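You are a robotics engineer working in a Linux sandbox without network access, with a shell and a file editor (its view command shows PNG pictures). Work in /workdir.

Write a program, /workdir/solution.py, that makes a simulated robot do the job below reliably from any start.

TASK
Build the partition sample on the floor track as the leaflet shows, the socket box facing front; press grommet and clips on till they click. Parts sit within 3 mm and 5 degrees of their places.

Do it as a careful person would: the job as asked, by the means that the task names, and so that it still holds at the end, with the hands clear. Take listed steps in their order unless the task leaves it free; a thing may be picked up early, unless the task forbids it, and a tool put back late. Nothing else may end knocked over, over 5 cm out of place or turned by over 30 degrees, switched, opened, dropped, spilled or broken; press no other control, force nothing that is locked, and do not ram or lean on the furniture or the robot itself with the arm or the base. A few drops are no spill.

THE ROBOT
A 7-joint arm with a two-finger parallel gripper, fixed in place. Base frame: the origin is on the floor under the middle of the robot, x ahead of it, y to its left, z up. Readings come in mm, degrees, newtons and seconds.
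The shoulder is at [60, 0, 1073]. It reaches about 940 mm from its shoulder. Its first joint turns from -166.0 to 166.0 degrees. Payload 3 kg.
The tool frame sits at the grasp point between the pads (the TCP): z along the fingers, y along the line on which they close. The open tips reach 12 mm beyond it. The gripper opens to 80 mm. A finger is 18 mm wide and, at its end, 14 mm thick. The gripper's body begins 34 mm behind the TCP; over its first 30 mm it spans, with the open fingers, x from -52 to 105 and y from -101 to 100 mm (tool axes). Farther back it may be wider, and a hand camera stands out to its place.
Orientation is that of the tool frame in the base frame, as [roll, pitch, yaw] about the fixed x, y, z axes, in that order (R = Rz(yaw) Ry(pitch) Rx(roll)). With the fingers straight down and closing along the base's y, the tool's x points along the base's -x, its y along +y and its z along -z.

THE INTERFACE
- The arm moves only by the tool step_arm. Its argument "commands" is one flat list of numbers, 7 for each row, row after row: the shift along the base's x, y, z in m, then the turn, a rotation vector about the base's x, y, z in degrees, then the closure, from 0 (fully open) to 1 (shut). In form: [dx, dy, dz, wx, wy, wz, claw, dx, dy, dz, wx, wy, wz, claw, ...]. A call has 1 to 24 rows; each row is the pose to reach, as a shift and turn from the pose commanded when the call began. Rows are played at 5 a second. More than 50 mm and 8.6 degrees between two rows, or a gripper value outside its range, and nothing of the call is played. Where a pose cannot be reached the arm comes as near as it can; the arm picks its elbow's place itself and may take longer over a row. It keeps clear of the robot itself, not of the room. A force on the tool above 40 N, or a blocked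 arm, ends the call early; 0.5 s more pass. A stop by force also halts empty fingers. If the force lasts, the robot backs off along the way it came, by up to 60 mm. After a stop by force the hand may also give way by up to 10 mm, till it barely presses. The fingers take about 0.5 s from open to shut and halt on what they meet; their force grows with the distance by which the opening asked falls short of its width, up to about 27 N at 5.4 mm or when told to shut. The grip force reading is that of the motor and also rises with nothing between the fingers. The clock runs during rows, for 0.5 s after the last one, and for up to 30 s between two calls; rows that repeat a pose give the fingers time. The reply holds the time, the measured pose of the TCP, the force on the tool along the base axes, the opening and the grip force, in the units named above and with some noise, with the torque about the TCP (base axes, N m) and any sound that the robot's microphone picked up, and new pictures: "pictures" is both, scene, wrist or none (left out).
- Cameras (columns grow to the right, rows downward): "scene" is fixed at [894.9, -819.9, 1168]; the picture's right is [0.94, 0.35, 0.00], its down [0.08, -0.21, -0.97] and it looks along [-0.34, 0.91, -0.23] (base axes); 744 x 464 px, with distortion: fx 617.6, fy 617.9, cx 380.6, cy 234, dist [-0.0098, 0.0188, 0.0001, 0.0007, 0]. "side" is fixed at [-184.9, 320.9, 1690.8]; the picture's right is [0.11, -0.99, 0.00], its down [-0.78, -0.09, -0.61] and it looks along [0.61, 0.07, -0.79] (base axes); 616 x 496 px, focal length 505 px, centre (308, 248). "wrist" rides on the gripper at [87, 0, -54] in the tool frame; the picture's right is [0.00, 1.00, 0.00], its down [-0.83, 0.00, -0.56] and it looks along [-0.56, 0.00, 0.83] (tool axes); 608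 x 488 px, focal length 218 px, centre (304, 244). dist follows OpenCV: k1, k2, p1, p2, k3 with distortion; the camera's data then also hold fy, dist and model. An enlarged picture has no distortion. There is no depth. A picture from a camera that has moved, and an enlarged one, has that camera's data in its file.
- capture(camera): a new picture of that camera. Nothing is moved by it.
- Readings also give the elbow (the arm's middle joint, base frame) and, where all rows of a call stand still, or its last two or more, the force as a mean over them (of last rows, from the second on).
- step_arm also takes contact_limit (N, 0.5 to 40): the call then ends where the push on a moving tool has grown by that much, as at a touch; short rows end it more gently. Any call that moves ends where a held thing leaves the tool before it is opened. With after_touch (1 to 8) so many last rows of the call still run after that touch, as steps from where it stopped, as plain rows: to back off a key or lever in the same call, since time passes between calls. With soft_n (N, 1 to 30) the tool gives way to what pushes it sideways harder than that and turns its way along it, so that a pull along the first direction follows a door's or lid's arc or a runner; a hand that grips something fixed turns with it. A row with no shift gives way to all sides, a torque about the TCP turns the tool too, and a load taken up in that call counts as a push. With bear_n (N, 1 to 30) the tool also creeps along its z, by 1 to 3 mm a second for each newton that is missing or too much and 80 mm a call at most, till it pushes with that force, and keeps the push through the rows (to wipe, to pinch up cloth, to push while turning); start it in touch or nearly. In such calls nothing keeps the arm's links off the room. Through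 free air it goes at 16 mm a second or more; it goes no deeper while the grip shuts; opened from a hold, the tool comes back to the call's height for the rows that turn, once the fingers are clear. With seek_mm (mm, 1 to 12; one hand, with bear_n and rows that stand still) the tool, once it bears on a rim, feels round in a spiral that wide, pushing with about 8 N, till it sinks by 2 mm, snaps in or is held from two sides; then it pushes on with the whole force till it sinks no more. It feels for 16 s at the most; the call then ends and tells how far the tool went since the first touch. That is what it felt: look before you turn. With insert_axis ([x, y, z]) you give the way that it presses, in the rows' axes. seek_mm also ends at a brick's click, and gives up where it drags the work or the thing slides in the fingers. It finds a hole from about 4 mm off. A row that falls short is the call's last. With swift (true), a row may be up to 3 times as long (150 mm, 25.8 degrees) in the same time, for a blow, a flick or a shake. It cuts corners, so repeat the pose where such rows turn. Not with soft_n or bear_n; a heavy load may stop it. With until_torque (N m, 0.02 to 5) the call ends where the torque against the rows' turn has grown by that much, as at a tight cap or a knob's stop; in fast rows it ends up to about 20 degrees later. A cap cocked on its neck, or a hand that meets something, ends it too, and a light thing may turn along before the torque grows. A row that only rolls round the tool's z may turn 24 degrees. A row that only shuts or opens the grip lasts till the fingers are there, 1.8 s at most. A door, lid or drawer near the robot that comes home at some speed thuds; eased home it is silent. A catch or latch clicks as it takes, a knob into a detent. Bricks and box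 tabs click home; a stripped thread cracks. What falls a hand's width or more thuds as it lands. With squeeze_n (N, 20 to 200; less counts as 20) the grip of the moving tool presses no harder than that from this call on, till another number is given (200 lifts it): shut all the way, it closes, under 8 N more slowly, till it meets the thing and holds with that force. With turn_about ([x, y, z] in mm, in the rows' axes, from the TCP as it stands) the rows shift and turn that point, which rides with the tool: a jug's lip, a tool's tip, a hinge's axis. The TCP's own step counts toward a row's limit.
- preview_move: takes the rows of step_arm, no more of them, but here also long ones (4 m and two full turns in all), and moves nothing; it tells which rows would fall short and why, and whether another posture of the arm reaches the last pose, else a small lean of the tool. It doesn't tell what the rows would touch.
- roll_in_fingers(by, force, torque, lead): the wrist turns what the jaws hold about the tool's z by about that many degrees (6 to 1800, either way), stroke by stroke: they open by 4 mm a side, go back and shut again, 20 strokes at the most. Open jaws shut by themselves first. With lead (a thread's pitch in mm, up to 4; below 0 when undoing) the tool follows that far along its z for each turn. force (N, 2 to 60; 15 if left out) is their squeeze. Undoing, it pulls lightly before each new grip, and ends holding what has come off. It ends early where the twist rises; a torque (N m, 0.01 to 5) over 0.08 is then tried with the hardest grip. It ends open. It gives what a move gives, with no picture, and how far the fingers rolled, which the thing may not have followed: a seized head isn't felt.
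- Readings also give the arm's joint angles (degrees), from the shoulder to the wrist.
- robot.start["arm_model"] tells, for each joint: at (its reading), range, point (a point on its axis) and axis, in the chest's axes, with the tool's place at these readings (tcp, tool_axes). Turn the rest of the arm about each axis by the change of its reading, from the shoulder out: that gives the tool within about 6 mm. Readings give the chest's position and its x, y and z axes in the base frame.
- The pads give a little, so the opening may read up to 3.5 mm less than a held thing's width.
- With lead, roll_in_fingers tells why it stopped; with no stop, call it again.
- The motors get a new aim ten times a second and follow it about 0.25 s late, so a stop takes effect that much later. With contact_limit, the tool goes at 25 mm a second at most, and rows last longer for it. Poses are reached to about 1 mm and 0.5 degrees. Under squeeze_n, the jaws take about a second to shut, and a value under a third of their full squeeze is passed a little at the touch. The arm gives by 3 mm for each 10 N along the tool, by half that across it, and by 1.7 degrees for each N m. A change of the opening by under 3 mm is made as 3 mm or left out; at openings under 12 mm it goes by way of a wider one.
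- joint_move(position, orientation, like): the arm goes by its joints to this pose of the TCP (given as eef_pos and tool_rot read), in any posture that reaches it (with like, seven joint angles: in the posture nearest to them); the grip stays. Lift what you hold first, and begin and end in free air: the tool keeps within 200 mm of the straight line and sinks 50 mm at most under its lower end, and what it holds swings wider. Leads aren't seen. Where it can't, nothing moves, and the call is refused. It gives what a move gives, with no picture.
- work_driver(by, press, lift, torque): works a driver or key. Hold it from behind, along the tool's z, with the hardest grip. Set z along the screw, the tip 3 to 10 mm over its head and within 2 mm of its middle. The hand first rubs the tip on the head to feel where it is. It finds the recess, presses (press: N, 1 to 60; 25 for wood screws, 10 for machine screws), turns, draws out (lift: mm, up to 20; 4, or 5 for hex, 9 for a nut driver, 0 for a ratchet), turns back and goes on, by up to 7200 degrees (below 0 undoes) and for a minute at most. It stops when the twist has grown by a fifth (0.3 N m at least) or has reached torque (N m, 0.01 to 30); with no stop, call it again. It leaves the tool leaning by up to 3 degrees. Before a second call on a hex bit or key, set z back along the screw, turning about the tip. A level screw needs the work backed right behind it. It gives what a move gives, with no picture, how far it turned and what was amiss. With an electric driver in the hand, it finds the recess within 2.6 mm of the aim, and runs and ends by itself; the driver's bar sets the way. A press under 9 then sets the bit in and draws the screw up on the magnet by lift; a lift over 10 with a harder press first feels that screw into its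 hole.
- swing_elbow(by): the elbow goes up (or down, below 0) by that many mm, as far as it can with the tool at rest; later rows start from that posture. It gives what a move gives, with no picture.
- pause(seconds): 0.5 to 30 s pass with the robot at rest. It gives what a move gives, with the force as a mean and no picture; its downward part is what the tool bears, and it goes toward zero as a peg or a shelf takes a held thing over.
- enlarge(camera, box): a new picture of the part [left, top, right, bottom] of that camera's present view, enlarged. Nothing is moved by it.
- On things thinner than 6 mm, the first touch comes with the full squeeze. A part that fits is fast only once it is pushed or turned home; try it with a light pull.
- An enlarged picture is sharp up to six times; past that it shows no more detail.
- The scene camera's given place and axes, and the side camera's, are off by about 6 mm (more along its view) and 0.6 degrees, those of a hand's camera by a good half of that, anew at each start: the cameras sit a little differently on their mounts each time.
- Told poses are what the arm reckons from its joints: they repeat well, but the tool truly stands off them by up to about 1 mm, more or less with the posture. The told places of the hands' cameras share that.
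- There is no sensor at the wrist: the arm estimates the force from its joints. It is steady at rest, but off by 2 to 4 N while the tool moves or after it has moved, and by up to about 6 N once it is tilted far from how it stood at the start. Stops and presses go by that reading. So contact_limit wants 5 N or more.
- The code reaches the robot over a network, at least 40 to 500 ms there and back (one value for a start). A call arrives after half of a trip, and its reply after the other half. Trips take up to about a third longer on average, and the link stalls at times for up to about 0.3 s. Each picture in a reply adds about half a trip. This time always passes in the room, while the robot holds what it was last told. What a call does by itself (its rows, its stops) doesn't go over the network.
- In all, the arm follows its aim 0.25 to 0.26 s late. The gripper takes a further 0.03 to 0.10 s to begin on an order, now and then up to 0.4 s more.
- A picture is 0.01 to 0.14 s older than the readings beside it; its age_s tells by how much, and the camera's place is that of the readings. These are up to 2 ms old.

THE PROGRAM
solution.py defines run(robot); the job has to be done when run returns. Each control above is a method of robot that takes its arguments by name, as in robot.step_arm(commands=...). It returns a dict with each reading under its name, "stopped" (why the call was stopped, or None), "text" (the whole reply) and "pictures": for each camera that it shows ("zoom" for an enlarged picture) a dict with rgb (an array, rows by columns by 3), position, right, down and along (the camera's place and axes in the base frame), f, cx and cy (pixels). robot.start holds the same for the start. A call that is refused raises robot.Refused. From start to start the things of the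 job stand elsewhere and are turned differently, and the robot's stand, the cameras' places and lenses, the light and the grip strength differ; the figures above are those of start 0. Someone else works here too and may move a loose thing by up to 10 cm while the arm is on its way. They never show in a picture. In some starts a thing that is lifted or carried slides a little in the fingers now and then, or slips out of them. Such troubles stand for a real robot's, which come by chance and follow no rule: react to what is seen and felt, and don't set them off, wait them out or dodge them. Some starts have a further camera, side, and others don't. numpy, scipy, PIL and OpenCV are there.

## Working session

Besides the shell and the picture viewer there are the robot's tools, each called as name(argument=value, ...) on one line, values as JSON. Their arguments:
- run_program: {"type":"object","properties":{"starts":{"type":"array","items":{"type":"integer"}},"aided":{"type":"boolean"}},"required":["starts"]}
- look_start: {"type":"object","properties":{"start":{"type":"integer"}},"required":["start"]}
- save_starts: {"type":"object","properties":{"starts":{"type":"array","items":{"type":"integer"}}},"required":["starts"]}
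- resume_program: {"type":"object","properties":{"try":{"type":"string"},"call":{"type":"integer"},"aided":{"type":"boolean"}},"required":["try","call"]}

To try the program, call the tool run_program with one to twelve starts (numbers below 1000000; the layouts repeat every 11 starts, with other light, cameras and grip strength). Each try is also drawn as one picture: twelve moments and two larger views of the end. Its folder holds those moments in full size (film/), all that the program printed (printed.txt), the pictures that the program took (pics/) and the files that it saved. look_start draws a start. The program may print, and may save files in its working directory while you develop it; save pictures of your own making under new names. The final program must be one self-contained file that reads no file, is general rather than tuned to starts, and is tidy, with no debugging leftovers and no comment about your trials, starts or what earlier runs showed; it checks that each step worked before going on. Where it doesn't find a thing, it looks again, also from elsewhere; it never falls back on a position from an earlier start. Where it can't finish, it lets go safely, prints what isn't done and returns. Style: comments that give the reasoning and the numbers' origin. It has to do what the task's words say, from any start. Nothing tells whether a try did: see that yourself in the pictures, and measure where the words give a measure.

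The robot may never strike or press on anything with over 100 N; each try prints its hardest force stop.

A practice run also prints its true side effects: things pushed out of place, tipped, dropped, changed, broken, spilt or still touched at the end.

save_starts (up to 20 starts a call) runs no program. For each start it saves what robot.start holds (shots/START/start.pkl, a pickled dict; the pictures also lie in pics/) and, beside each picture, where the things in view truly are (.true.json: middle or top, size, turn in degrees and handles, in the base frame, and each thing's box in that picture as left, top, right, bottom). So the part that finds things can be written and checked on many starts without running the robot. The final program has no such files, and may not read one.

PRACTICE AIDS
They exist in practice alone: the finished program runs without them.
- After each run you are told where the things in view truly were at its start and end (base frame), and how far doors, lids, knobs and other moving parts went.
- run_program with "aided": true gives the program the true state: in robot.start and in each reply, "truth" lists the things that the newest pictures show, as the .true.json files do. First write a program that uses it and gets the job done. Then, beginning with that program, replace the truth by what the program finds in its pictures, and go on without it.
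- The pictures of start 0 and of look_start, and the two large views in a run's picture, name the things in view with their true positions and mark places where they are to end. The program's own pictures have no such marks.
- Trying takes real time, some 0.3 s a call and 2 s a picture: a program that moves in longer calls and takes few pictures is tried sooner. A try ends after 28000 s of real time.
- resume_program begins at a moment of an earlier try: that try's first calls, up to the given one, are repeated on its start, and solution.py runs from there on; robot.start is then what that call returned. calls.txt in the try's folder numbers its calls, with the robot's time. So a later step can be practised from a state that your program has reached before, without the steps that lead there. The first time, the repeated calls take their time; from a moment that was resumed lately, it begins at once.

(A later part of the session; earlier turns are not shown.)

```bash
cd /workdir && cat src/a_head.py src/b_shape.py src/c_parts.py
```

```text
"""Builds the partition sample as its leaflet shows."""
import collections
import contextlib
import functools
import itertools

import cv2
import numpy as np
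from scipy import ndimage
from scipy.spatial import ConvexHull
from scipy.spatial.transform import Rotation

# ---------------------------------------------------------------------------
# Poses: 4 x 4 matrices, millimetres and degrees.
# ---------------------------------------------------------------------------


def shift(x=0.0, y=0.0, z=0.0):
    T = np.eye(4)
    T[:3, 3] = x, y, z
    return T


def turn(axis, angle):
    T = np.eye(4)
    T[:3, :3] = Rotation.from_euler(axis, angle, degrees=True).as_matrix()
    return T


def twist(six):
    """The pose of a shift and a rotation vector (radians)."""
    T = shift(*six[:3])
    T[:3, :3] = Rotation.from_rotvec(six[3:6]).as_matrix()
    return T


def untwist(T):
    return np.r_[T[:3, 3], Rotation.from_matrix(T[:3, :3]).as_rotvec()]


def inv(T):
    out = np.eye(4)
    out[:3, :3] = T[:3, :3].T
    out[:3, 3] = -T[:3, :3].T @ T[:3, 3]
    return out


def moved(pose, axes, move):
    """A pose after a move given in other axes. It is squared up, as rounding errors would multiply."""
    return twist(untwist(pose @ axes @ move @ inv(axes)))


def apply(T, points):
    return np.asarray(points, float) @ T[:3, :3].T + T[:3, 3]


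def apart(A, B):
    """Distance and angle between two poses."""
    six = untwist(inv(A) @ B)
    return np.linalg.norm(six[:3]), np.degrees(np.linalg.norm(six[3:]))


def between(A, B, share):
    """The pose that share of the straight way from A to B."""
    T = A @ twist(np.r_[0, 0, 0, untwist(inv(A) @ B)[3:] * share])
    T[:3, 3] = A[:3, 3] + (B[:3, 3] - A[:3, 3]) * share
    return T


def straight(start, end, step):
    """Poses that lead straight to end, step mm and as many degrees (6 at the most) apart; none if it is there."""
    way, angle = apart(start, end)
    n = int(np.ceil(max(way / step, angle / min(6, step)) - 1e-3))
    return [between(start, end, (i + 1) / n) for i in range(n)]


def heading(vector):
    return np.degrees(np.arctan2(vector[1], vector[0]))


def unit(v):
    return v / (np.linalg.norm(v, axis=-1, keepdims=True) + 1e-12)


# ---------------------------------------------------------------------------
# Shapes: convex solids (for hiding and for collisions) and the edges that a
# camera can see on them.
# ---------------------------------------------------------------------------


def block(xs, ys, zs):
    return np.array(list(itertools.product(xs, ys, zs)), float)


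def drum(radius, zs, x=0.0, y=0.0):
    a = np.radians(np.arange(0, 360, 22.5))
    return np.array([(x + radius * c, y + radius * s, z)
                     for z in zs for c, s in zip(np.cos(a), np.sin(a))])


def both(value):
    return -value, value


def path(points, closed=False):
    """The straight edges that join these points in turn."""
    points = list(points)
    return list(zip(points, points[1:] + points[:1] if closed else points[1:]))


def frame(xs, ys, z):
    """The four edges of a level rectangle."""
    return path([(xs[0], ys[0], z), (xs[1], ys[0], z), (xs[1], ys[1], z), (xs[0], ys[1], z)], True)


def posts(corners, zs):
    return [((x, y, zs[0]), (x, y, zs[1])) for x, y in corners]


def cage(xs, ys, zs):
    """The twelve edges of a block."""
    return frame(xs, ys, zs[0]) + frame(xs, ys, zs[1]) + posts(itertools.product(xs, ys), zs)


class Shape:
    """solids: corner lists; lines: pairs of ends; rings: (x, y, z, radius), level;
    tubes: (x, y, radius, low, high), upright, of which only the outline shows."""

    def __init__(self, solids, lines=(), rings=(), tubes=(), spacing=3.0, trim=1.5):
        self.solids, self.tubes, self.spacing = solids, tubes, spacing
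        self.faces = [np.unique(ConvexHull(s).equations.round(6), axis=0) for s in solids]
        self.corners = np.vstack(solids)
        self.low, self.high = self.corners.min(0), self.corners.max(0)
        self.middle = (self.low + self.high) / 2
        self.radius = np.linalg.norm(self.corners - self.middle, axis=1).max()
        self.inner = np.vstack([share * solid + (1 - share) * solid.mean(0) for solid in solids for share in (0.4, 0.8)])
        marks = [np.zeros((0, 7))]
        for a, b in np.array(lines, float):
            length = np.linalg.norm(b - a)
            n = max(1, int((length - 2 * trim) / spacing))
            at = trim + (np.arange(n) + 0.5) / n * (length - 2 * trim)
            marks.append(np.c_[a + np.outer(at, unit(b - a)), np.tile(unit(b - a), (n, 1)), np.full(n, len(marks))])
        for x, y, z, r in rings:
            a = np.linspace(0, 2 * np.pi, max(12, int(4 * np.pi * r / spacing)), endpoint=False)
            marks.append(np.c_[x + r * np.cos(a), y + r * np.sin(a), z + 0 * a,
                               -np.sin(a), np.cos(a), 0 * a, np.full(len(a), len(marks))])
        self.marks = np.vstack(marks)

    def hull(self):
        return Shape([self.corners])

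    def core(self):
        return Shape([self.middle + 0.8 * (self.corners - self.middle)])

    def skeleton(self):
        """Points along the solids' edges: two convex bodies can only meet at one of these."""
        points = []
        for solid in self.solids:
            hull = ConvexHull(solid)
            for face, corners in enumerate(hull.simplices):
                for k, other in enumerate(hull.neighbors[face]):
                    if other > face and hull.equations[face, :3] @ hull.equations[other, :3] < 0.999:
                        a, b = solid[np.delete(corners, k)]
                        length = np.linalg.norm(b - a)
                        points.append(np.linspace(a, b, 2 + int(length / max(4, length / 24))))
        return np.unique(np.vstack(points).round(2), axis=0)

    def edges(self, eye):
        """Points on the edges and their directions, for an eye at this place in the shape's frame."""
        marks = [self.marks]
        for x, y, r, low, high in self.tubes:
            far = np.hypot(eye[0] - x, eye[1] - y)
            z = np.arange(low + 1, high - 0.9, self.spacing / 2)
            for a in both(np.arccos(r / far)) if far > 1.5 * r else ():
                a += np.arctan2(eye[1] - y, eye[0] - x)
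                marks.append(np.c_[np.tile([x + r * np.cos(a), y + r * np.sin(a)], (len(z), 1)), z,
                                   np.tile([0, 0, 1, 0], (len(z), 1))])
        marks = np.vstack(marks)
        return marks[:, :3], marks[:, 3:6], marks[:, 6]

    def cut(self, eye, points, grow):
        """Where each ray from the eye (0) through a point (1) first meets the shape; inf if never."""
        rays = points - eye
        first = np.full(len(points), np.inf)
        for faces in self.faces:
            start = faces[:, :3] @ eye + faces[:, 3] - grow
            slope = rays @ faces[:, :3].T
            at = -start / np.where(np.abs(slope) < 1e-9, 1e-9, slope)
            enter = np.where(slope < -1e-9, at, 0).max(1)
            leave = np.where(slope >= -1e-9, at, np.inf).min(1)
            first = np.where(enter < leave, np.minimum(first, enter), first)
        return first

    def faces_eye(self, eye, points):
        """Which of the shape's own points show. The edges of a face that is seen at under
        2 degrees (0.5 mm in 15) don't count: they run into the outline and would be matched with it."""
        seen = self.cut(eye, points, -0.12) >= 1
        seen[seen] = (1 - self.cut(eye, points[seen], 0.5)) * np.linalg.norm(points[seen] - eye, axis=1) < 15
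        return seen

    def gap(self, points):
        """How far each point lies outside the shape (a little low near corners)."""
        return np.min([(points @ f[:, :3].T + f[:, 3]).max(1) for f in self.faces], axis=0)


class Thing:
    """A shape at a pose in the base frame, or in the tool's frame while it is held."""

    def __init__(self, shape, pose, held=False):
        self.shape, self.pose, self.held = shape, pose, held

    def pose_in(self, view):
        return view.tool @ self.pose if self.held else self.pose

    @property
    def middle(self):
        return apply(self.pose, self.shape.middle)


def clearance(things, others, enough=30.0):
    """The smallest gap between two sets of things, enough at the most; it is negative
    where they overlap, and not worked out any further below -4."""
    least = enough
    for a, b in itertools.product(things, others):
        if least < -4:
            break
        if np.linalg.norm(a.middle - b.middle) > a.shape.radius + b.shape.radius + least:
            continue
        for one, two in ((a, b), (b, a)):
            points = apply(inv(two.pose) @ one.pose, one.shape.skeleton)
            points = points[((points > two.shape.low - least) & (points < two.shape.high + least)).all(1)]
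            if len(points):
                least = min(least, two.shape.gap(points).min())
    return least


def lowest(things):
    return min(apply(t.pose, t.shape.corners)[:, 2].min() for t in things)


# The hand in the tool's frame: the data sheet's figures, rounded outward.
PALM = Shape([
    np.vstack([block(both(21), both(102), [-34]), block(both(32), both(102), [-108])]),
    block((-53, -25), both(18), (-84, -42)),
    block((-46, 46), (-90, 46), (-260, -108)),
    block((-20, 45), (40, 105), (-125, -75))])
CAMERA = Shape([block((74, 113), both(22), (-88, -48)),
                np.vstack([block([28], both(8), (-103, -87)), block([80], both(8), (-84, -68))])])


@functools.lru_cache(maxsize=None)
def fingers(width):
    solids = []
    for side in both(1):
        def ys(inner, outer):
            return side * (width / 2 + inner), side * (width / 2 + outer)
        solids += [block(both(9), ys(0, 14), (-6, 12)),
                   np.vstack([block(both(9), ys(5, 14), [-6]), block(both(10.5), ys(11, 25), [-23])]),
                   block(both(10.5), ys(10, 25), (-34, -23))]
    return Shape(solids)


def hand_at(tool, width):
    return [Thing(shape, tool) for shape in (fingers(round(width)), PALM, CAMERA)]


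# ---------------------------------------------------------------------------
# The kit. Sizes were measured on enlarged pictures of the parts. Each shape has
# its origin in the middle of its foot and stands as it does in the finished
# sample: x along the track to the right, y to the back, z up.
# ---------------------------------------------------------------------------

PLATE = 18.0             # thickness of the floor track's plate; the sample's origin is on top of it
SHELF = 8.0              # the rack and the holder carry their parts this high over the bench


def make_base():
    solids = [block(both(165), both(70), (-PLATE, 0)), block(both(131), both(25), (0, 2))]
    lines = frame(both(165), both(70), 0)
    for s in both(1):
        solids += [
            block(both(131), (s * 24.8, s * 26.4), (0, 28)),                       # the track's flange
            np.vstack([block(both(132), (s * 40.2, s * 50.2), (0, 16)),            # the board's rail
                       block(both(132), (s * 42.8, s * 47.8), [20])]),
            np.vstack([block((s * 18.1, s * 92.9), both(24.8), (2, 17)),           # the block of a bay
                       block((s * 20, s * 91), both(24.8), [20])]),
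            block((s * 129.1, s * 132), both(24.8), (2, 21))]                      # the track's end
        solids += [block((s * 132, s * 141), (t * 26.5, t * 50.2), (0, 22)) for t in both(1)]
        lines += [((-130, s * y, 20), (130, s * y, 20)) for y in (42.8, 47.8)]
        lines += [((s * x, -23, z), (s * x, 23, z)) for x, z in ((18.1, 17), (20, 20), (91, 20), (92.9, 17))]
    screws = [(x, y, 0.8, 3.9) for x in both(154) for y in both(59)]
    return Shape(solids, lines, screws, spacing=4)


def make_leaflet():
    """An A3 sheet that leans back."""
    sheet = np.array([(-210, -96.5, 0), (210, -96.5, 0), (210, 48, 265), (-210, 48, 265)])
    return Shape([np.vstack([sheet, sheet + (0, 2, 0)])], path(sheet, True), spacing=6)


def make_rack():
    """A plate with three posts at each end, which leave two slots for the boards."""
    bodies = [(both(90), both(55), (0, SHELF))]
    bodies += [((s * 60, s * 80), ys, (SHELF, 30)) for s in both(1) for ys in ((-52, -39.5), both(25), (39.5, 52))]
    return Shape([block(*body) for body in bodies], [edge for xs, ys, zs in bodies for edge in frame(xs, ys, zs[1])])


def make_stud():
    """A channel that opens toward +x."""
    x, y, lip, t, top = 17.5, 24, 17, 1.5, 130
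    solids = [block((-x, t - x), both(y), (0, top))]
    for s in both(1):
        solids += [block(both(x), (s * y, s * (y - t)), (0, top)), block((x - t, x), (s * y, s * lip), (0, top))]
    outer = [(x, lip), (x, y), (-x, y), (-x, -y), (x, -y), (x, -lip)]
    inner = [(x - t, lip), (x - t, y - t), (t - x, y - t), (t - x, t - y), (x - t, t - y), (x - t, -lip)]
    lines = posts(outer + [inner[0], inner[-1]], (0, top))
    for outline, z in itertools.product((outer, inner), (0, top)):
        lines += path((a, b, z) for a, b in outline)
    return Shape(solids, lines, spacing=2.5, trim=1)


def make_box():
    """Open toward -y, with the conduit's collar on top."""
    body = both(37), both(23.5), (0, 72)
    return Shape([block(*body), drum(14.1, (72, 85))], cage(*body), [(0, 0, 85, 14.1)], [(0, 0, 14.1, 72, 85)])


def make_wool():
    """Its edges are rounded, so they show a little inside its size."""
    body = both(36), both(22.5), (0, 105.5)
    return Shape([block(*body)], cage(*body), trim=6)


def make_head():
    """A channel that opens downward, with capped ends, the grommet's hole and two pins for the clips."""
    x, y, top = 131, 26.5, 27
    solids = [block(both(x), both(y), (top - 2, top))] + [drum(2.5, (top, 34), at) for at in both(100)]
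    for s in both(1):
        solids += [block(both(x), (s * y, s * (y - 1.6)), (0, top)), block((s * x, s * (x - 1.6)), both(y), (12, top))]
    lines = frame(both(x), both(y), top) + posts(itertools.product(both(x), both(y)), (0, top))
    lines += [((-x, s, 0), (x, s, 0)) for s in both(y)]
    return Shape(solids, lines, [(55.5, 0, z, 13.1) for z in (top, top - 2)] + [(at, 0, top, 2.5) for at in both(100)])


def make_grommet():
    rings = [(0, 0, z, r) for z, r in ((16, 17.5), (16, 13), (7, 17.5), (0, 13))]
    return Shape([drum(17.5, (7, 16)), drum(13, (0, 7))], (), rings, [(0, 0, 17.5, 7, 16), (0, 0, 13, 0, 7)], spacing=2)


def make_conduit():
    rings = [(0, 0, z, r) for z in (0, 90) for r in (10, 7.9)]
    return Shape([drum(10, (0, 90))], (), rings, [(0, 0, 10, 0, 90)])


def make_board(window):
    body = both(131), both(6.25), (0, 134)
    lines = cage(*body)
    for y in body[1] if window else ():
        lines += path([(21, y, 29), (90, y, 29), (90, y, 91), (21, y, 91)], True)
    return Shape([block(*body)], lines, spacing=4)


def make_clip():
    """A bridge across the partition; its legs taper at their ends."""
    x, y, inner, back, top = 11, 44.6, 40.4, 20, 31
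    solids = [block(both(x), both(y), (back, top))]
    outline = [(-y, 0), (-y, top), (y, top), (y, 0), (y - 1, 0), (inner, 8), (inner, back),
               (-inner, back), (-inner, 8), (1 - y, 0)]
    lines = [((-x, a, b), (x, a, b)) for a, b in outline[:4]]
    for s in both(1):
        solids.append(np.vstack([block(both(x), (s * y, s * inner), (8, back)),
                                 block(both(x), (s * y, s * (y - 1)), [0])]))
        lines += [edge for edge in path(((s * x, a, b) for a, b in outline), True)
                  if np.linalg.norm(np.subtract(*edge)) > 3]
    return Shape(solids, lines, [(0, 0, top, 3.1)], spacing=2, trim=1)


# Two parallel faces that the pads can take: they close along the y of axes; xs and zs bound the
# faces. A round one may be turned about the part's z. cost says how much worse it is than the best.
Pinch = collections.namedtuple('Pinch', 'axes width xs zs cost round', defaults=(0.0, False))
ALONG_X, ALONG_Y, ALONG_Z = turn('z', 90), np.eye(4), turn('x', 90)


class Kind:
    """A sort of part. twins: the turns about its middle that leave it the same. rests: the turns
    with which it lies still on the bench. heft: how much a grip off its middle matters. stub: how much
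    of its height is a stub on top (or below, under 0), which its outline hardly shows.
    colour: the logarithms of red and blue over green, and of green, less those of the bench."""

    def __init__(self, name, shape, colour, pinches=(), twins=(), rests=(), heft=1.0, stub=0.0):
        self.name, self.shape, self.colour, self.pinches = name, shape, colour, pinches
        self.heft, self.stub = heft, stub
        middle = shift(*shape.middle)
        self.twins = [np.eye(4)] + [middle @ twin @ inv(middle) for twin in twins]
        self.rests = [np.eye(4)] + list(rests)
        # The same, but telling twins apart: they differ for a hand that holds the part.
        turns = [rest @ twin for rest in self.rests for twin in self.twins]
        self.lies = list({tuple(turned[2, :3].round(2) + 0.0): turned for turned in turns[::-1]}.values())

    def lookalikes(self):
        """The square turns about its middle that leave its outline much the same, one of each set of twins."""
        size = self.shape.high - self.shape.low - (0, 0, abs(self.stub))
        middle, found = shift(*self.shape.middle) @ shift(z=-self.stub / 2), []
        for vector in sorted(Rotation.create_group('O').as_rotvec(), key=np.linalg.norm):
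            way = middle @ twist(np.r_[0, 0, 0, vector]) @ inv(middle)
            if np.abs(np.abs(way[:3, :3] @ size) - size).max() < 15 and all(
                    apart(way @ twin, other)[1] > 5 for twin in self.twins for other in found):
                found.append(way)
        return found

    def resting(self, turned):
        """The pose of a part so turned that touches z = 0 from above, its middle over the origin."""
        pose = turned @ shift(*-self.shape.middle)
        return shift(z=-apply(pose, self.shape.corners)[:, 2].min()) @ pose


HALF_X, HALF_Y, HALF_Z = (turn(axis, 180) for axis in 'xyz')
SPINS = [turn('z', angle) for angle in range(30, 360, 30)]
BASE = Kind('floor track', make_base(), None, twins=[HALF_Z])
LEAFLET = Kind('leaflet', make_leaflet(), (-0.07, 0.12, 0.45))
PROP = Shape([np.vstack([LEAFLET.shape.corners, block(both(210), [96.5], [0])])])           # the room behind it
HOLDER = Kind("conduit's holder", Shape([block(both(28), both(28), (0, 26))], cage(both(28), both(28), (0, 26))), None)
RACK = Kind('rack', make_rack(), None, twins=[HALF_Z])
SLOTS = [shift(0, y, SHELF) for y in both(32)]           # where boards stand in it
STUD = Kind('stud', make_stud(), (-0.05, 0.06, 0.0),
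            [Pinch(ALONG_Y, 48, both(17.5), (0, 130))]
            + [Pinch(ALONG_X, 35, lip, (0, 130), 1.0) for lip in ((17, 24), (-24, -17))],
            [HALF_X], [turn('y', 90), turn('y', -90), turn('x', 90)])
WOOL = Kind('wool', make_wool(), (0.01, -0.23, 0.1),
            [Pinch(ALONG_Y, 46, both(34), (2, 105)), Pinch(ALONG_X, 73, both(21), (2, 105), 2.0)],
            [HALF_X, HALF_Y, HALF_Z], [turn('x', 90), turn('y', 90)], 0.5)
BOX = Kind('box', make_box(), (-0.52, 0.62, -0.3),
           [Pinch(ALONG_Y, 47, both(37), (68.5, 72)), Pinch(ALONG_X, 74, both(23.5), (0, 72), 2.5),
            Pinch(ALONG_Y, 28.2, both(4), (72, 85), 2.5, True)],
           [], [turn('x', 90), turn('x', -90), turn('y', 90), turn('y', -90)], stub=13)
HEAD = Kind('head track', make_head(), (-0.09, 0.14, 0.4),
            [Pinch(ALONG_Y, 53, both(131), (0, 27))]
            + [Pinch(shift(z=13.5) @ ALONG_Z, 27, both(90), flange, 2.0) for flange in ((23, 26.5), (-26.5, -23))],
            [], [turn('x', 90), turn('x', -90), HALF_X], 2.0, 7)
GROMMET = Kind('grommet', make_grommet(), (-0.09, 0.14, -0.55),
               [Pinch(ALONG_Y, 35, both(5), (7, 16), 0.0, True)], SPINS, [HALF_X, turn('x', 90)], stub=-7)
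CONDUIT = Kind('conduit', make_conduit(), (-0.05, 0.09, 0.25), [Pinch(ALONG_Y, 20, both(5), (0, 90), 0.0, True)],
               SPINS + [HALF_X] + [HALF_X @ spin for spin in SPINS], [turn('x', 90)], 0.5)
GREEN = Kind('green board', make_board(True), (-0.33, 0.05, -0.15),
             [Pinch(ALONG_Y, 12.5, both(131), (92, 134))], heft=2.0)
PINK = Kind('pink board', make_board(False), (0.17, 0.16, -0.15),
            [Pinch(ALONG_Y, 12.5, both(131), (92, 134))], heft=2.0)
BOARDS, ROUND = (GREEN, PINK), (GROMMET, CONDUIT)
CLIP = Kind('clip', make_clip(), (0.38, -0.54, 0.1),
            [Pinch(ALONG_X, 22, both(44.6), (20, 31)), Pinch(shift(z=25.5) @ ALONG_Z, 11, both(11), both(40))]
            + [Pinch(shift(y=y), 4.2, both(11), (3, 20), 1.0) for y in both(42.5)],
            [HALF_Z], [turn('y', 90), HALF_Y], 0.2)

# The leaflet's steps, in its order. entry: how far above its place a part first meets the sample.
# guides: the parts that it has to fit between or onto, and along: in which of x and y they bind it.
# loose: how far above its place the fingers let go of it, as there is no room for them lower down.
Place = collections.namedtuple('Place', 'name kind pose entry guides along loose clicks',
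                               defaults=((), (1, 1), 0.0, False))
STUDS = 'left stud', 'middle stud', 'right stud'
PLACES = [
    Place('left stud', STUD, shift(-111, 0, 2), 26),
    Place('middle stud', STUD, shift(0, 0, 2), 26),
    Place('right stud', STUD, shift(111, 0, 2) @ HALF_Z, 26),
    Place('wool', WOOL, shift(-55.5, 0, 20), 112, STUDS[:2], (1, 0)),
    Place('socket box', BOX, shift(55.5, 0, 20), 112, STUDS[1:], (1, 0)),
    Place('head track', HEAD, shift(0, 0, 107), 25, STUDS[::2]),
    Place('grommet', GROMMET, shift(55.5, 0, 127), 7, ['head track'], loose=2, clicks=True),
    Place('conduit', CONDUIT, shift(55.5, 0, 92), 51, ['grommet']),
    Place('green board', GREEN, shift(0, -33.3, 0), 134, loose=14),
    Place('pink board', PINK, shift(0, 33.3, 0), 134, loose=14),
    Place('left clip', CLIP, shift(-100, 0, 114), 20, ['head track'], loose=5, clicks=True),
    Place('right clip', CLIP, shift(100, 0, 114), 20, ['head track'], loose=5, clicks=True)]
PLACE = {place.name: place for place in PLACES}


class Part(Thing):
    def __init__(self, kind, pose):
        super().__init__(kind.shape, pose)
        self.kind = kind
```

```bash
cd /workdir && cat src/f_arm.py src/g_moves.py
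```

```text
# ---------------------------------------------------------------------------
# The arm: its geometry, and the calls that move it.
# ---------------------------------------------------------------------------


def pointing_down(yaw, lean=0.0):
    """A tool whose camera looks toward yaw; lean above 0 lifts the camera and steepens its view."""
    return turn('z', yaw) @ np.diag([-1.0, 1, -1, 1]) @ turn('y', lean)


class Chain:
    """The joints as the robot describes them; all methods work on many postures at once."""

    def __init__(self, start):
        model = start['arm_model']
        chest = shift(*start['chest position'])
        chest[:3, :3] = np.array(start['chest axes']).T
        self.at = np.array(model['at'])
        self.points = apply(chest, model['point'])
        self.axes = unit(np.array(model['axis']) @ chest[:3, :3].T)
        self.tool = shift(*model['tcp'])
        self.tool[:3, :3] = Rotation.from_matrix(np.array(model['tool_axes']).T).as_matrix()
        self.tool = chest @ self.tool
        self.shoulder = self.points[0]
        # The robot picks its own elbow, so leave it room at every stop and count on plain postures only: the elbow
        # up, short of the stretched arm (fourth joint at 27), and the wrist not flipped over (sixth joint at 0).
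        self.low, self.high = (np.array(model['range']) + (9, -9)).T
        self.low[2:6], self.high[[2, 4]] = (-30, 36, -90, 10), (30, 90)
        wrist = apply(inv(self.tool), self.points[4])
        self.wrist_aside, self.wrist_back = np.hypot(*wrist[:2]), -wrist[2]
        self.span = np.linalg.norm(self.forward(self.low[None])[1][0, 4] - self.shoulder)

    def may_reach(self, poses):
        """A quick test that sorts out tool poses whose wrist lies beyond the stretched arm."""
        to = self.shoulder - poses[:, :3, 3] + self.wrist_back * poses[:, :3, 2]
        along = (to * poses[:, :3, 2]).sum(1)
        return np.hypot(np.linalg.norm(np.cross(to, poses[:, :3, 2]), axis=1) - self.wrist_aside, along) < self.span

    def forward(self, joints):
        """The tool's poses, and the joints' points and axes."""
        n = len(joints)
        pose = np.tile(np.eye(4), (n, 1, 1))
        points, axes = np.zeros((n, 7, 3)), np.zeros((n, 7, 3))
        for i, angle in enumerate(np.radians(joints - self.at).T):
            points[:, i] = pose[:, :3, :3] @ self.points[i] + pose[:, :3, 3]
            axes[:, i] = pose[:, :3, :3] @ self.axes[i]
            cross = np.cross(np.eye(3), self.axes[i])
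            step = np.tile(np.eye(4), (n, 1, 1))
            step[:, :3, :3] += np.sin(angle)[:, None, None] * cross + (1 - np.cos(angle))[:, None, None] * (cross @ cross)
            step[:, :3, 3] = self.points[i] - step[:, :3, :3] @ self.points[i]
            pose = pose @ step
        return pose @ self.tool, points, axes

    def solve(self, goals, near=None, leeway=0.0):
        """Postures with the elbow up for these tool poses, and which of them are reached.
        leeway: how many degrees of the room at the stops may be used."""
        goals, low, high = np.array(goals), self.low - leeway, self.high + leeway
        if near is None:
            wrist = goals[:, :3, 3] - 200 * goals[:, :3, 2] - self.shoulder
            azimuth = heading(wrist.T)
            roll = (azimuth - heading(goals[:, :3, 1].T) + 90 + 225) % 360 - 225
            joints = np.tile([0.0, 15, 0, 105, 0, 60, 0], (len(goals), 1))
            joints[:, 0], joints[:, 6] = azimuth, roll
        else:
            joints = np.array(np.broadcast_to(near, (len(goals), 7)), float)
        for step in range(45):
            joints = np.clip(joints, low, high)
            poses, points, axes = self.forward(joints)
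            # A radian of turn counts like 300 mm of way.
            error = np.c_[goals[:, :3, 3] - poses[:, :3, 3], 300 * Rotation.from_matrix(
                goals[:, :3, :3] @ poses[:, :3, :3].transpose(0, 2, 1)).as_rotvec()]
            slopes = np.concatenate([np.cross(axes, poses[:, None, :3, 3] - points), 300 * axes], 2)
            ease = np.zeros_like(joints)
            if step < 30:
                ease[:, 2] = -0.3 * joints[:, 2]
                ease += 0.3 * (np.clip(joints, self.low + 15, self.high - 15) - joints)
            ease = np.radians(ease)
            rest = error - np.einsum('nj,njk->nk', ease, slopes)
            share = np.linalg.solve(slopes.transpose(0, 2, 1) @ slopes + 100 * np.eye(6), rest[..., None])
            change = np.degrees(ease + (slopes @ share)[..., 0])
            joints = joints + change / np.maximum(1, np.abs(change).max(1, keepdims=True) / 25)
        return np.clip(joints, low, high), np.linalg.norm(error, axis=1) < 1

    def strain(self, joints):
        """0 for an easy posture, about 1 for each joint at its stop."""
        room = np.minimum(joints - self.low, self.high - joints)
        return (np.clip(1 - room / 25, 0, 1) ** 2).sum(-1) + (joints[..., 4] / 120) ** 2

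    def forearm(self, joints):
        """Middles of balls of 58 mm that hold the forearm. It bows out to the side toward the wrist."""
        _, points, axes = self.forward(np.atleast_2d(joints))
        return np.stack([points[:, 4] + share * (points[:, 3] - points[:, 4]) + side * axes[:, 5]
                         for share in (0, 0.15, 0.3, 0.5, 0.75) for side in (-75, 0, 75)], 1)


class Arm:
    """Moves are given from the measured pose, so a call that stopped short leaves no error behind."""

    def __init__(self, robot):
        self.robot = robot
        self.chain = Chain(robot.start)
        self.mount = Mount()
        self.opening = 80.0
        self.clicks = 0
        self.note(robot.start)
        self.lens = robot.start['pictures']['wrist']
        self.seat = inv(self.pose) @ camera_of(self.lens)

    def note(self, reply):
        self.pose = shift(*reply['eef_pos'])
        self.pose[:3, :3] = Rotation.from_euler('xyz', reply['tool_rot'], degrees=True).as_matrix()
        self.joints = np.array(reply['joint angles'])
        self.width, self.squeeze = reply['width'], reply['grasp_force']
        self.force, self.torque = np.array(reply['wrist_force']), np.array(reply['ft_torque'])
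        self.stopped = reply['stopped']
        self.text = reply['text']
        self.time = reply.get('time_s')  # DEV
        self.clicks += any(word in str(reply.get('heard')) for word in ('snap', 'click'))
        trace('reply', {k: v for k, v in reply.items() if k not in KNOWN and v})  # DEV
        return reply

    def follow(self, poses, **options):
        """Plays these tool poses as rows; False if the robot stopped on the way."""
        poses = list(poses)
        if poses and (np.array(apart(self.pose, poses[0])) > (45, 8)).any():
            poses[:1] = straight(self.pose, poses[0], 10)
        while poses:
            rows, start = [], self.pose
            for pose in poses[:24]:
                rows += list((pose[:3, 3] - start[:3, 3]) / 1000)
                rows += list(Rotation.from_matrix(pose[:3, :3] @ start[:3, :3].T).as_rotvec(degrees=True))
                rows.append(1 - self.opening / 80)
            poses = poses[24:]
            self.note(self.robot.step_arm(commands=[float(v) for v in rows], **options))
            if self.stopped or 'out of reach' in self.text:
                return False
        return True

    def line(self, goal, step=25.0, **options):
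        """Goes straight to a pose, by step mm a row."""
        return self.follow(straight(self.pose, goal, step), **options)

    def feel(self, goal, step=4.0, limit=8.0):
        """Goes straight to a pose unless it touches something. The force reading wanders by 4 N."""
        return self.line(goal, step, contact_limit=limit)

    def lift_elbow(self):
        """The robot lets its elbow sink sideways as the wrist turns, which costs reach."""
        if abs(self.joints[2]) > 25:
            self.note(self.robot.swing_elbow(by=200))

    def settle(self, goal, within=0.2):
        """Takes out the last half millimetre that a move leaves."""
        for _ in range(3):
            way, angle = apart(self.pose, goal)
            if (way < within and angle < 0.15) or not self.line(goal):
                break

    def grip(self, opening):
        self.opening = float(np.clip(opening, 0, 80))
        self.follow([self.pose] * 3)

    def rest(self):
        """Lets the arm come to rest and returns the mean force on it."""
        self.note(self.robot.pause(seconds=0.5))
        return self.force

    def imagine(self, tool, width=None):
        """The view that the hand camera would have from a tool pose, without a picture."""
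        camera = tool @ self.seat
        picture = dict(self.lens, position=camera[:3, 3], right=camera[:3, 0], down=camera[:3, 1], along=camera[:3, 2])
        return View(picture, self.mount, tool, self.width if width is None else width)

    def photo(self, points=None):
        """A picture by the hand camera, enlarged to these points or else whole."""
        rows, columns = self.lens['rgb'].shape[:2]
        size = np.array([columns, rows])
        low, span = np.zeros(2), size
        if points is not None:
            pixels = np.clip(self.imagine(self.pose).project(points)[0], 0, size)
            # Enlarging is sharp up to six times; the margin covers the camera's seat.
            span = size * np.clip(((np.ptp(pixels, axis=0) + 14) / size).max(), 1 / 6, 1)
            low = np.clip((pixels.min(0) + pixels.max(0) - span) / 2, 0, size - span)
        reply = self.robot.enlarge(camera='wrist', box=[int(v) for v in np.r_[low, low + span]])
        view = View(reply['pictures']['zoom'], self.mount, self.pose, self.width)
        keep(view, reply)  # DEV
        return view


# ---------------------------------------------------------------------------
# Moving about the bench without touching anything.
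# ---------------------------------------------------------------------------

BENCH = 740.0            # a workbench's usual height; it is measured with the floor track
LEEWAY = 5.0             # degrees by which a move may come nearer to the joints' stops than a plan
# The robot's own column, and the mast on the back corner of its stand.
STAND = Thing(Shape([drum(105, (740, 1170), 60, 0), drum(30, (740, 1800), -165, 170)]), np.eye(4))


class Trouble(Exception):
    """A step that didn't work out; the job looks again and goes on from what it sees.
    weight: how much of the patience it uses up."""

    def __init__(self, text, weight=1):
        super().__init__(text)
        self.weight = weight


class Mover:
    """Knows what stands on the bench and takes the hand, and what it holds, round it."""

    def __init__(self, robot):
        self.arm = Arm(robot)
        self.chain = self.arm.chain
        self.bench = BENCH
        self.tallest = LEAFLET.shape.high[2] + 15        # how high a thing may stand of which nothing is known
        self.fixtures = []       # the floor track, the leaflet, the rack and the holder
        self.parts = []
        self.held = None

    def things(self, but=()):
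        return [t for t in self.fixtures + self.parts if t is not self.held and t not in but]

    def moving(self, tool):
        """The hand and its load with the tool at this pose."""
        return hand_at(tool, self.arm.width) + ([Thing(self.held.shape, tool @ self.held.pose)] if self.held else [])

    def arm_room(self, joints, things):
        """The gap between the forearm and these things or the bench."""
        balls = self.chain.forearm(joints).reshape(-1, 3)
        gaps = [t.shape.gap(apply(inv(t.pose), balls)).min() for t in things]
        return min(gaps + [balls[:, 2].min() - self.bench]) - 58

    def room(self, poses, joints, enough=25.0):
        """The smallest gap along a way. Loose things may have been moved since they were
        seen, so all that moves should also stay over the tallest of them."""
        things = self.things()
        least = min(enough, self.arm_room(joints, things))
        for pose in poses:
            moving = self.moving(pose)
            least = min(clearance(moving, things + [STAND], least), max(lowest(moving) - self.bench - self.tallest + 15, 8))
        return least

    def sweep(self, start, end, joints, end_joints):
        """Tool poses along which the joints turn evenly; that way the wrist unwinds as it must."""
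        poses = self.chain.forward(np.linspace(joints, end_joints, 100))[0]
        # Rows of 32 mm or 7 degrees at most, shorter at both ends so that the load isn't jerked.
        steps = [max(way / 32, angle / 7, 1e-6) for way, angle in map(apart, poses[:-1], poses[1:])]
        done = np.r_[0, np.cumsum(steps)]
        n = int(done[-1]) + 3
        pace = np.minimum(1, np.minimum(np.arange(1, n + 1), np.arange(n, 0, -1)) / 3)
        shares = np.interp(np.cumsum(pace) / pace.sum() * done[-1], done, np.linspace(0, 1, 100))
        joints = joints + np.outer(shares, end_joints - joints)
        # The model is a millimetre off; blend that out so that both ends are exact.
        first, last = inv(poses[0]) @ start, inv(poses[-1]) @ end
        poses = self.chain.forward(joints)[0]
        return [pose @ between(first, last, share) for pose, share in zip(poses, shares)], joints

    def ascent(self, pose, height, near=None, step=20.0):
        """The way from a pose up till all that moves is this high over the bench, and the posture at its
        top. It leads straight up as far as the arm can; then it veers, turns or rights the tool as needed."""
        inward, place = unit((self.chain.shoulder - pose[:3, 3]) * (1, 1, 0)), shift(*pose[:3, 3])
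        upright = place @ pointing_down(heading(pose[:3, 1]) - 90)
        turns = [pose, between(pose, upright, 0.5), upright] + [place @ turn('z', a) @ inv(place) @ pose for a in both(25)]
        turns = [shift(z=max(0, self.bench + height - lowest(self.moving(turned)))) @ turned for turned in turns]
        tops = [shift(*inward * way) @ turned for turned in turns for way in (0, 15, 30, 60, 120, 200, -40)]
        knees = [between(pose, tops[0], share) for share in np.linspace(1, 0, 8)]
        joints, reached = self.chain.solve(tops + knees, near, LEEWAY)
        for i in np.flatnonzero(reached[:len(tops)]):
            knee = knees[np.argmax(np.r_[reached[len(tops):-1], True])]
            return [pose] + straight(pose, knee, step) + straight(knee, tops[i], step), joints[i]
        return None

    def way(self, goal, joints, height):
        """Up to a height, across, and down: the room that it leaves and its three legs."""
        arm = self.arm
        start = self.ascent(arm.pose, height, arm.joints) if height else ([arm.pose], arm.joints)
        end = self.ascent(goal, height, joints) if height else ([goal], joints)
        if not start or not end:
            return -1, None
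        up, down = start[0][1:], end[0][-2::-1]
        across, postures = self.sweep(start[0][-1], end[0][-1], start[1], end[1])
        things = self.things() + [STAND]
        if any(clearance(self.moving(pose), things, 2) < 0 for pose in up + down[:-1]):
            return -1, None
        return self.room(across, postures), (up, across, down)

    def travel(self, goal):
        """Takes the tool to a pose in free air by the lowest way that is clear. Where the
        robot can't follow that way, it goes on by another one."""
        arm = self.arm
        joints, reached = self.chain.solve([goal], leeway=LEEWAY)
        heights = [0, 165, 195, 230, 290, 370] if reached[0] else []
        for _ in range(3):
            best = -1, None, None
            for height in heights:
                room, legs = self.way(goal, joints[0], height)
                if room > best[0] + 2:
                    best = room, legs, height
                if room >= 24:
                    break
            if best[0] < 3:
                break
            up, across, down = best[1]
            heights.remove(best[2])
            if arm.follow(up + across):
                arm.lift_elbow()
                if down or apart(arm.pose, goal)[0] > 1.5:
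                    arm.follow(down or [goal])
            trace('travel', len(up), len(across), len(down), 'room %.0f' % best[0], arm.joints)  # DEV
            if arm.stopped:
                raise Trouble('the arm was stopped on its way')
            if max(apart(arm.pose, goal)) < 4:
                return
        raise Trouble('there is no way to a pose')

    def rise(self, height):
        """Goes up till all that moves is this high over the bench, or as far as the arm can."""
        arm = self.arm
        way = self.bench + height - lowest(self.moving(arm.pose))
        if way > 1:
            up = self.ascent(arm.pose, height, arm.joints, 12)
            arm.follow(up[0][1:] if up else straight(arm.pose, shift(z=way) @ arm.pose, 12))

    def facing(self, target, yaw, lean, distance):
        """The tool pose that has target 14 degrees above the picture's middle, well clear of the fingers."""
        pose = pointing_down(yaw, lean)
        return shift(*target - apply(pose @ self.arm.seat, distance * unit(np.array([0, -0.25, 1])))) @ pose

    def turn_to(self, target, yaw, lean, distance):
        """Brings the camera to face target, as near to this yaw and lean as is easy; False if it can't."""
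        tries = np.array(list(itertools.product(range(-180, 180, 15), range(-30, 41, 10), (1, 1.3))))
        poses = [self.facing(target, yaw + turned, leant, distance * farther) for turned, leant, farther in tries]
        joints, reached = self.chain.solve(poses)
        cost = np.abs(tries[:, 0]) / 45 + np.abs(tries[:, 1] - lean) / 12 + 4 * tries[:, 2] + self.chain.strain(joints)
        good = (i for i in np.argsort(cost) if reached[i] and self.room([poses[i]], joints[i]) >= 24)
        for i in itertools.islice(good, 0, 12, 4):
            with contextlib.suppress(Trouble):
                self.travel(poses[i])
                self.arm.rest()
                return True
        return False
```

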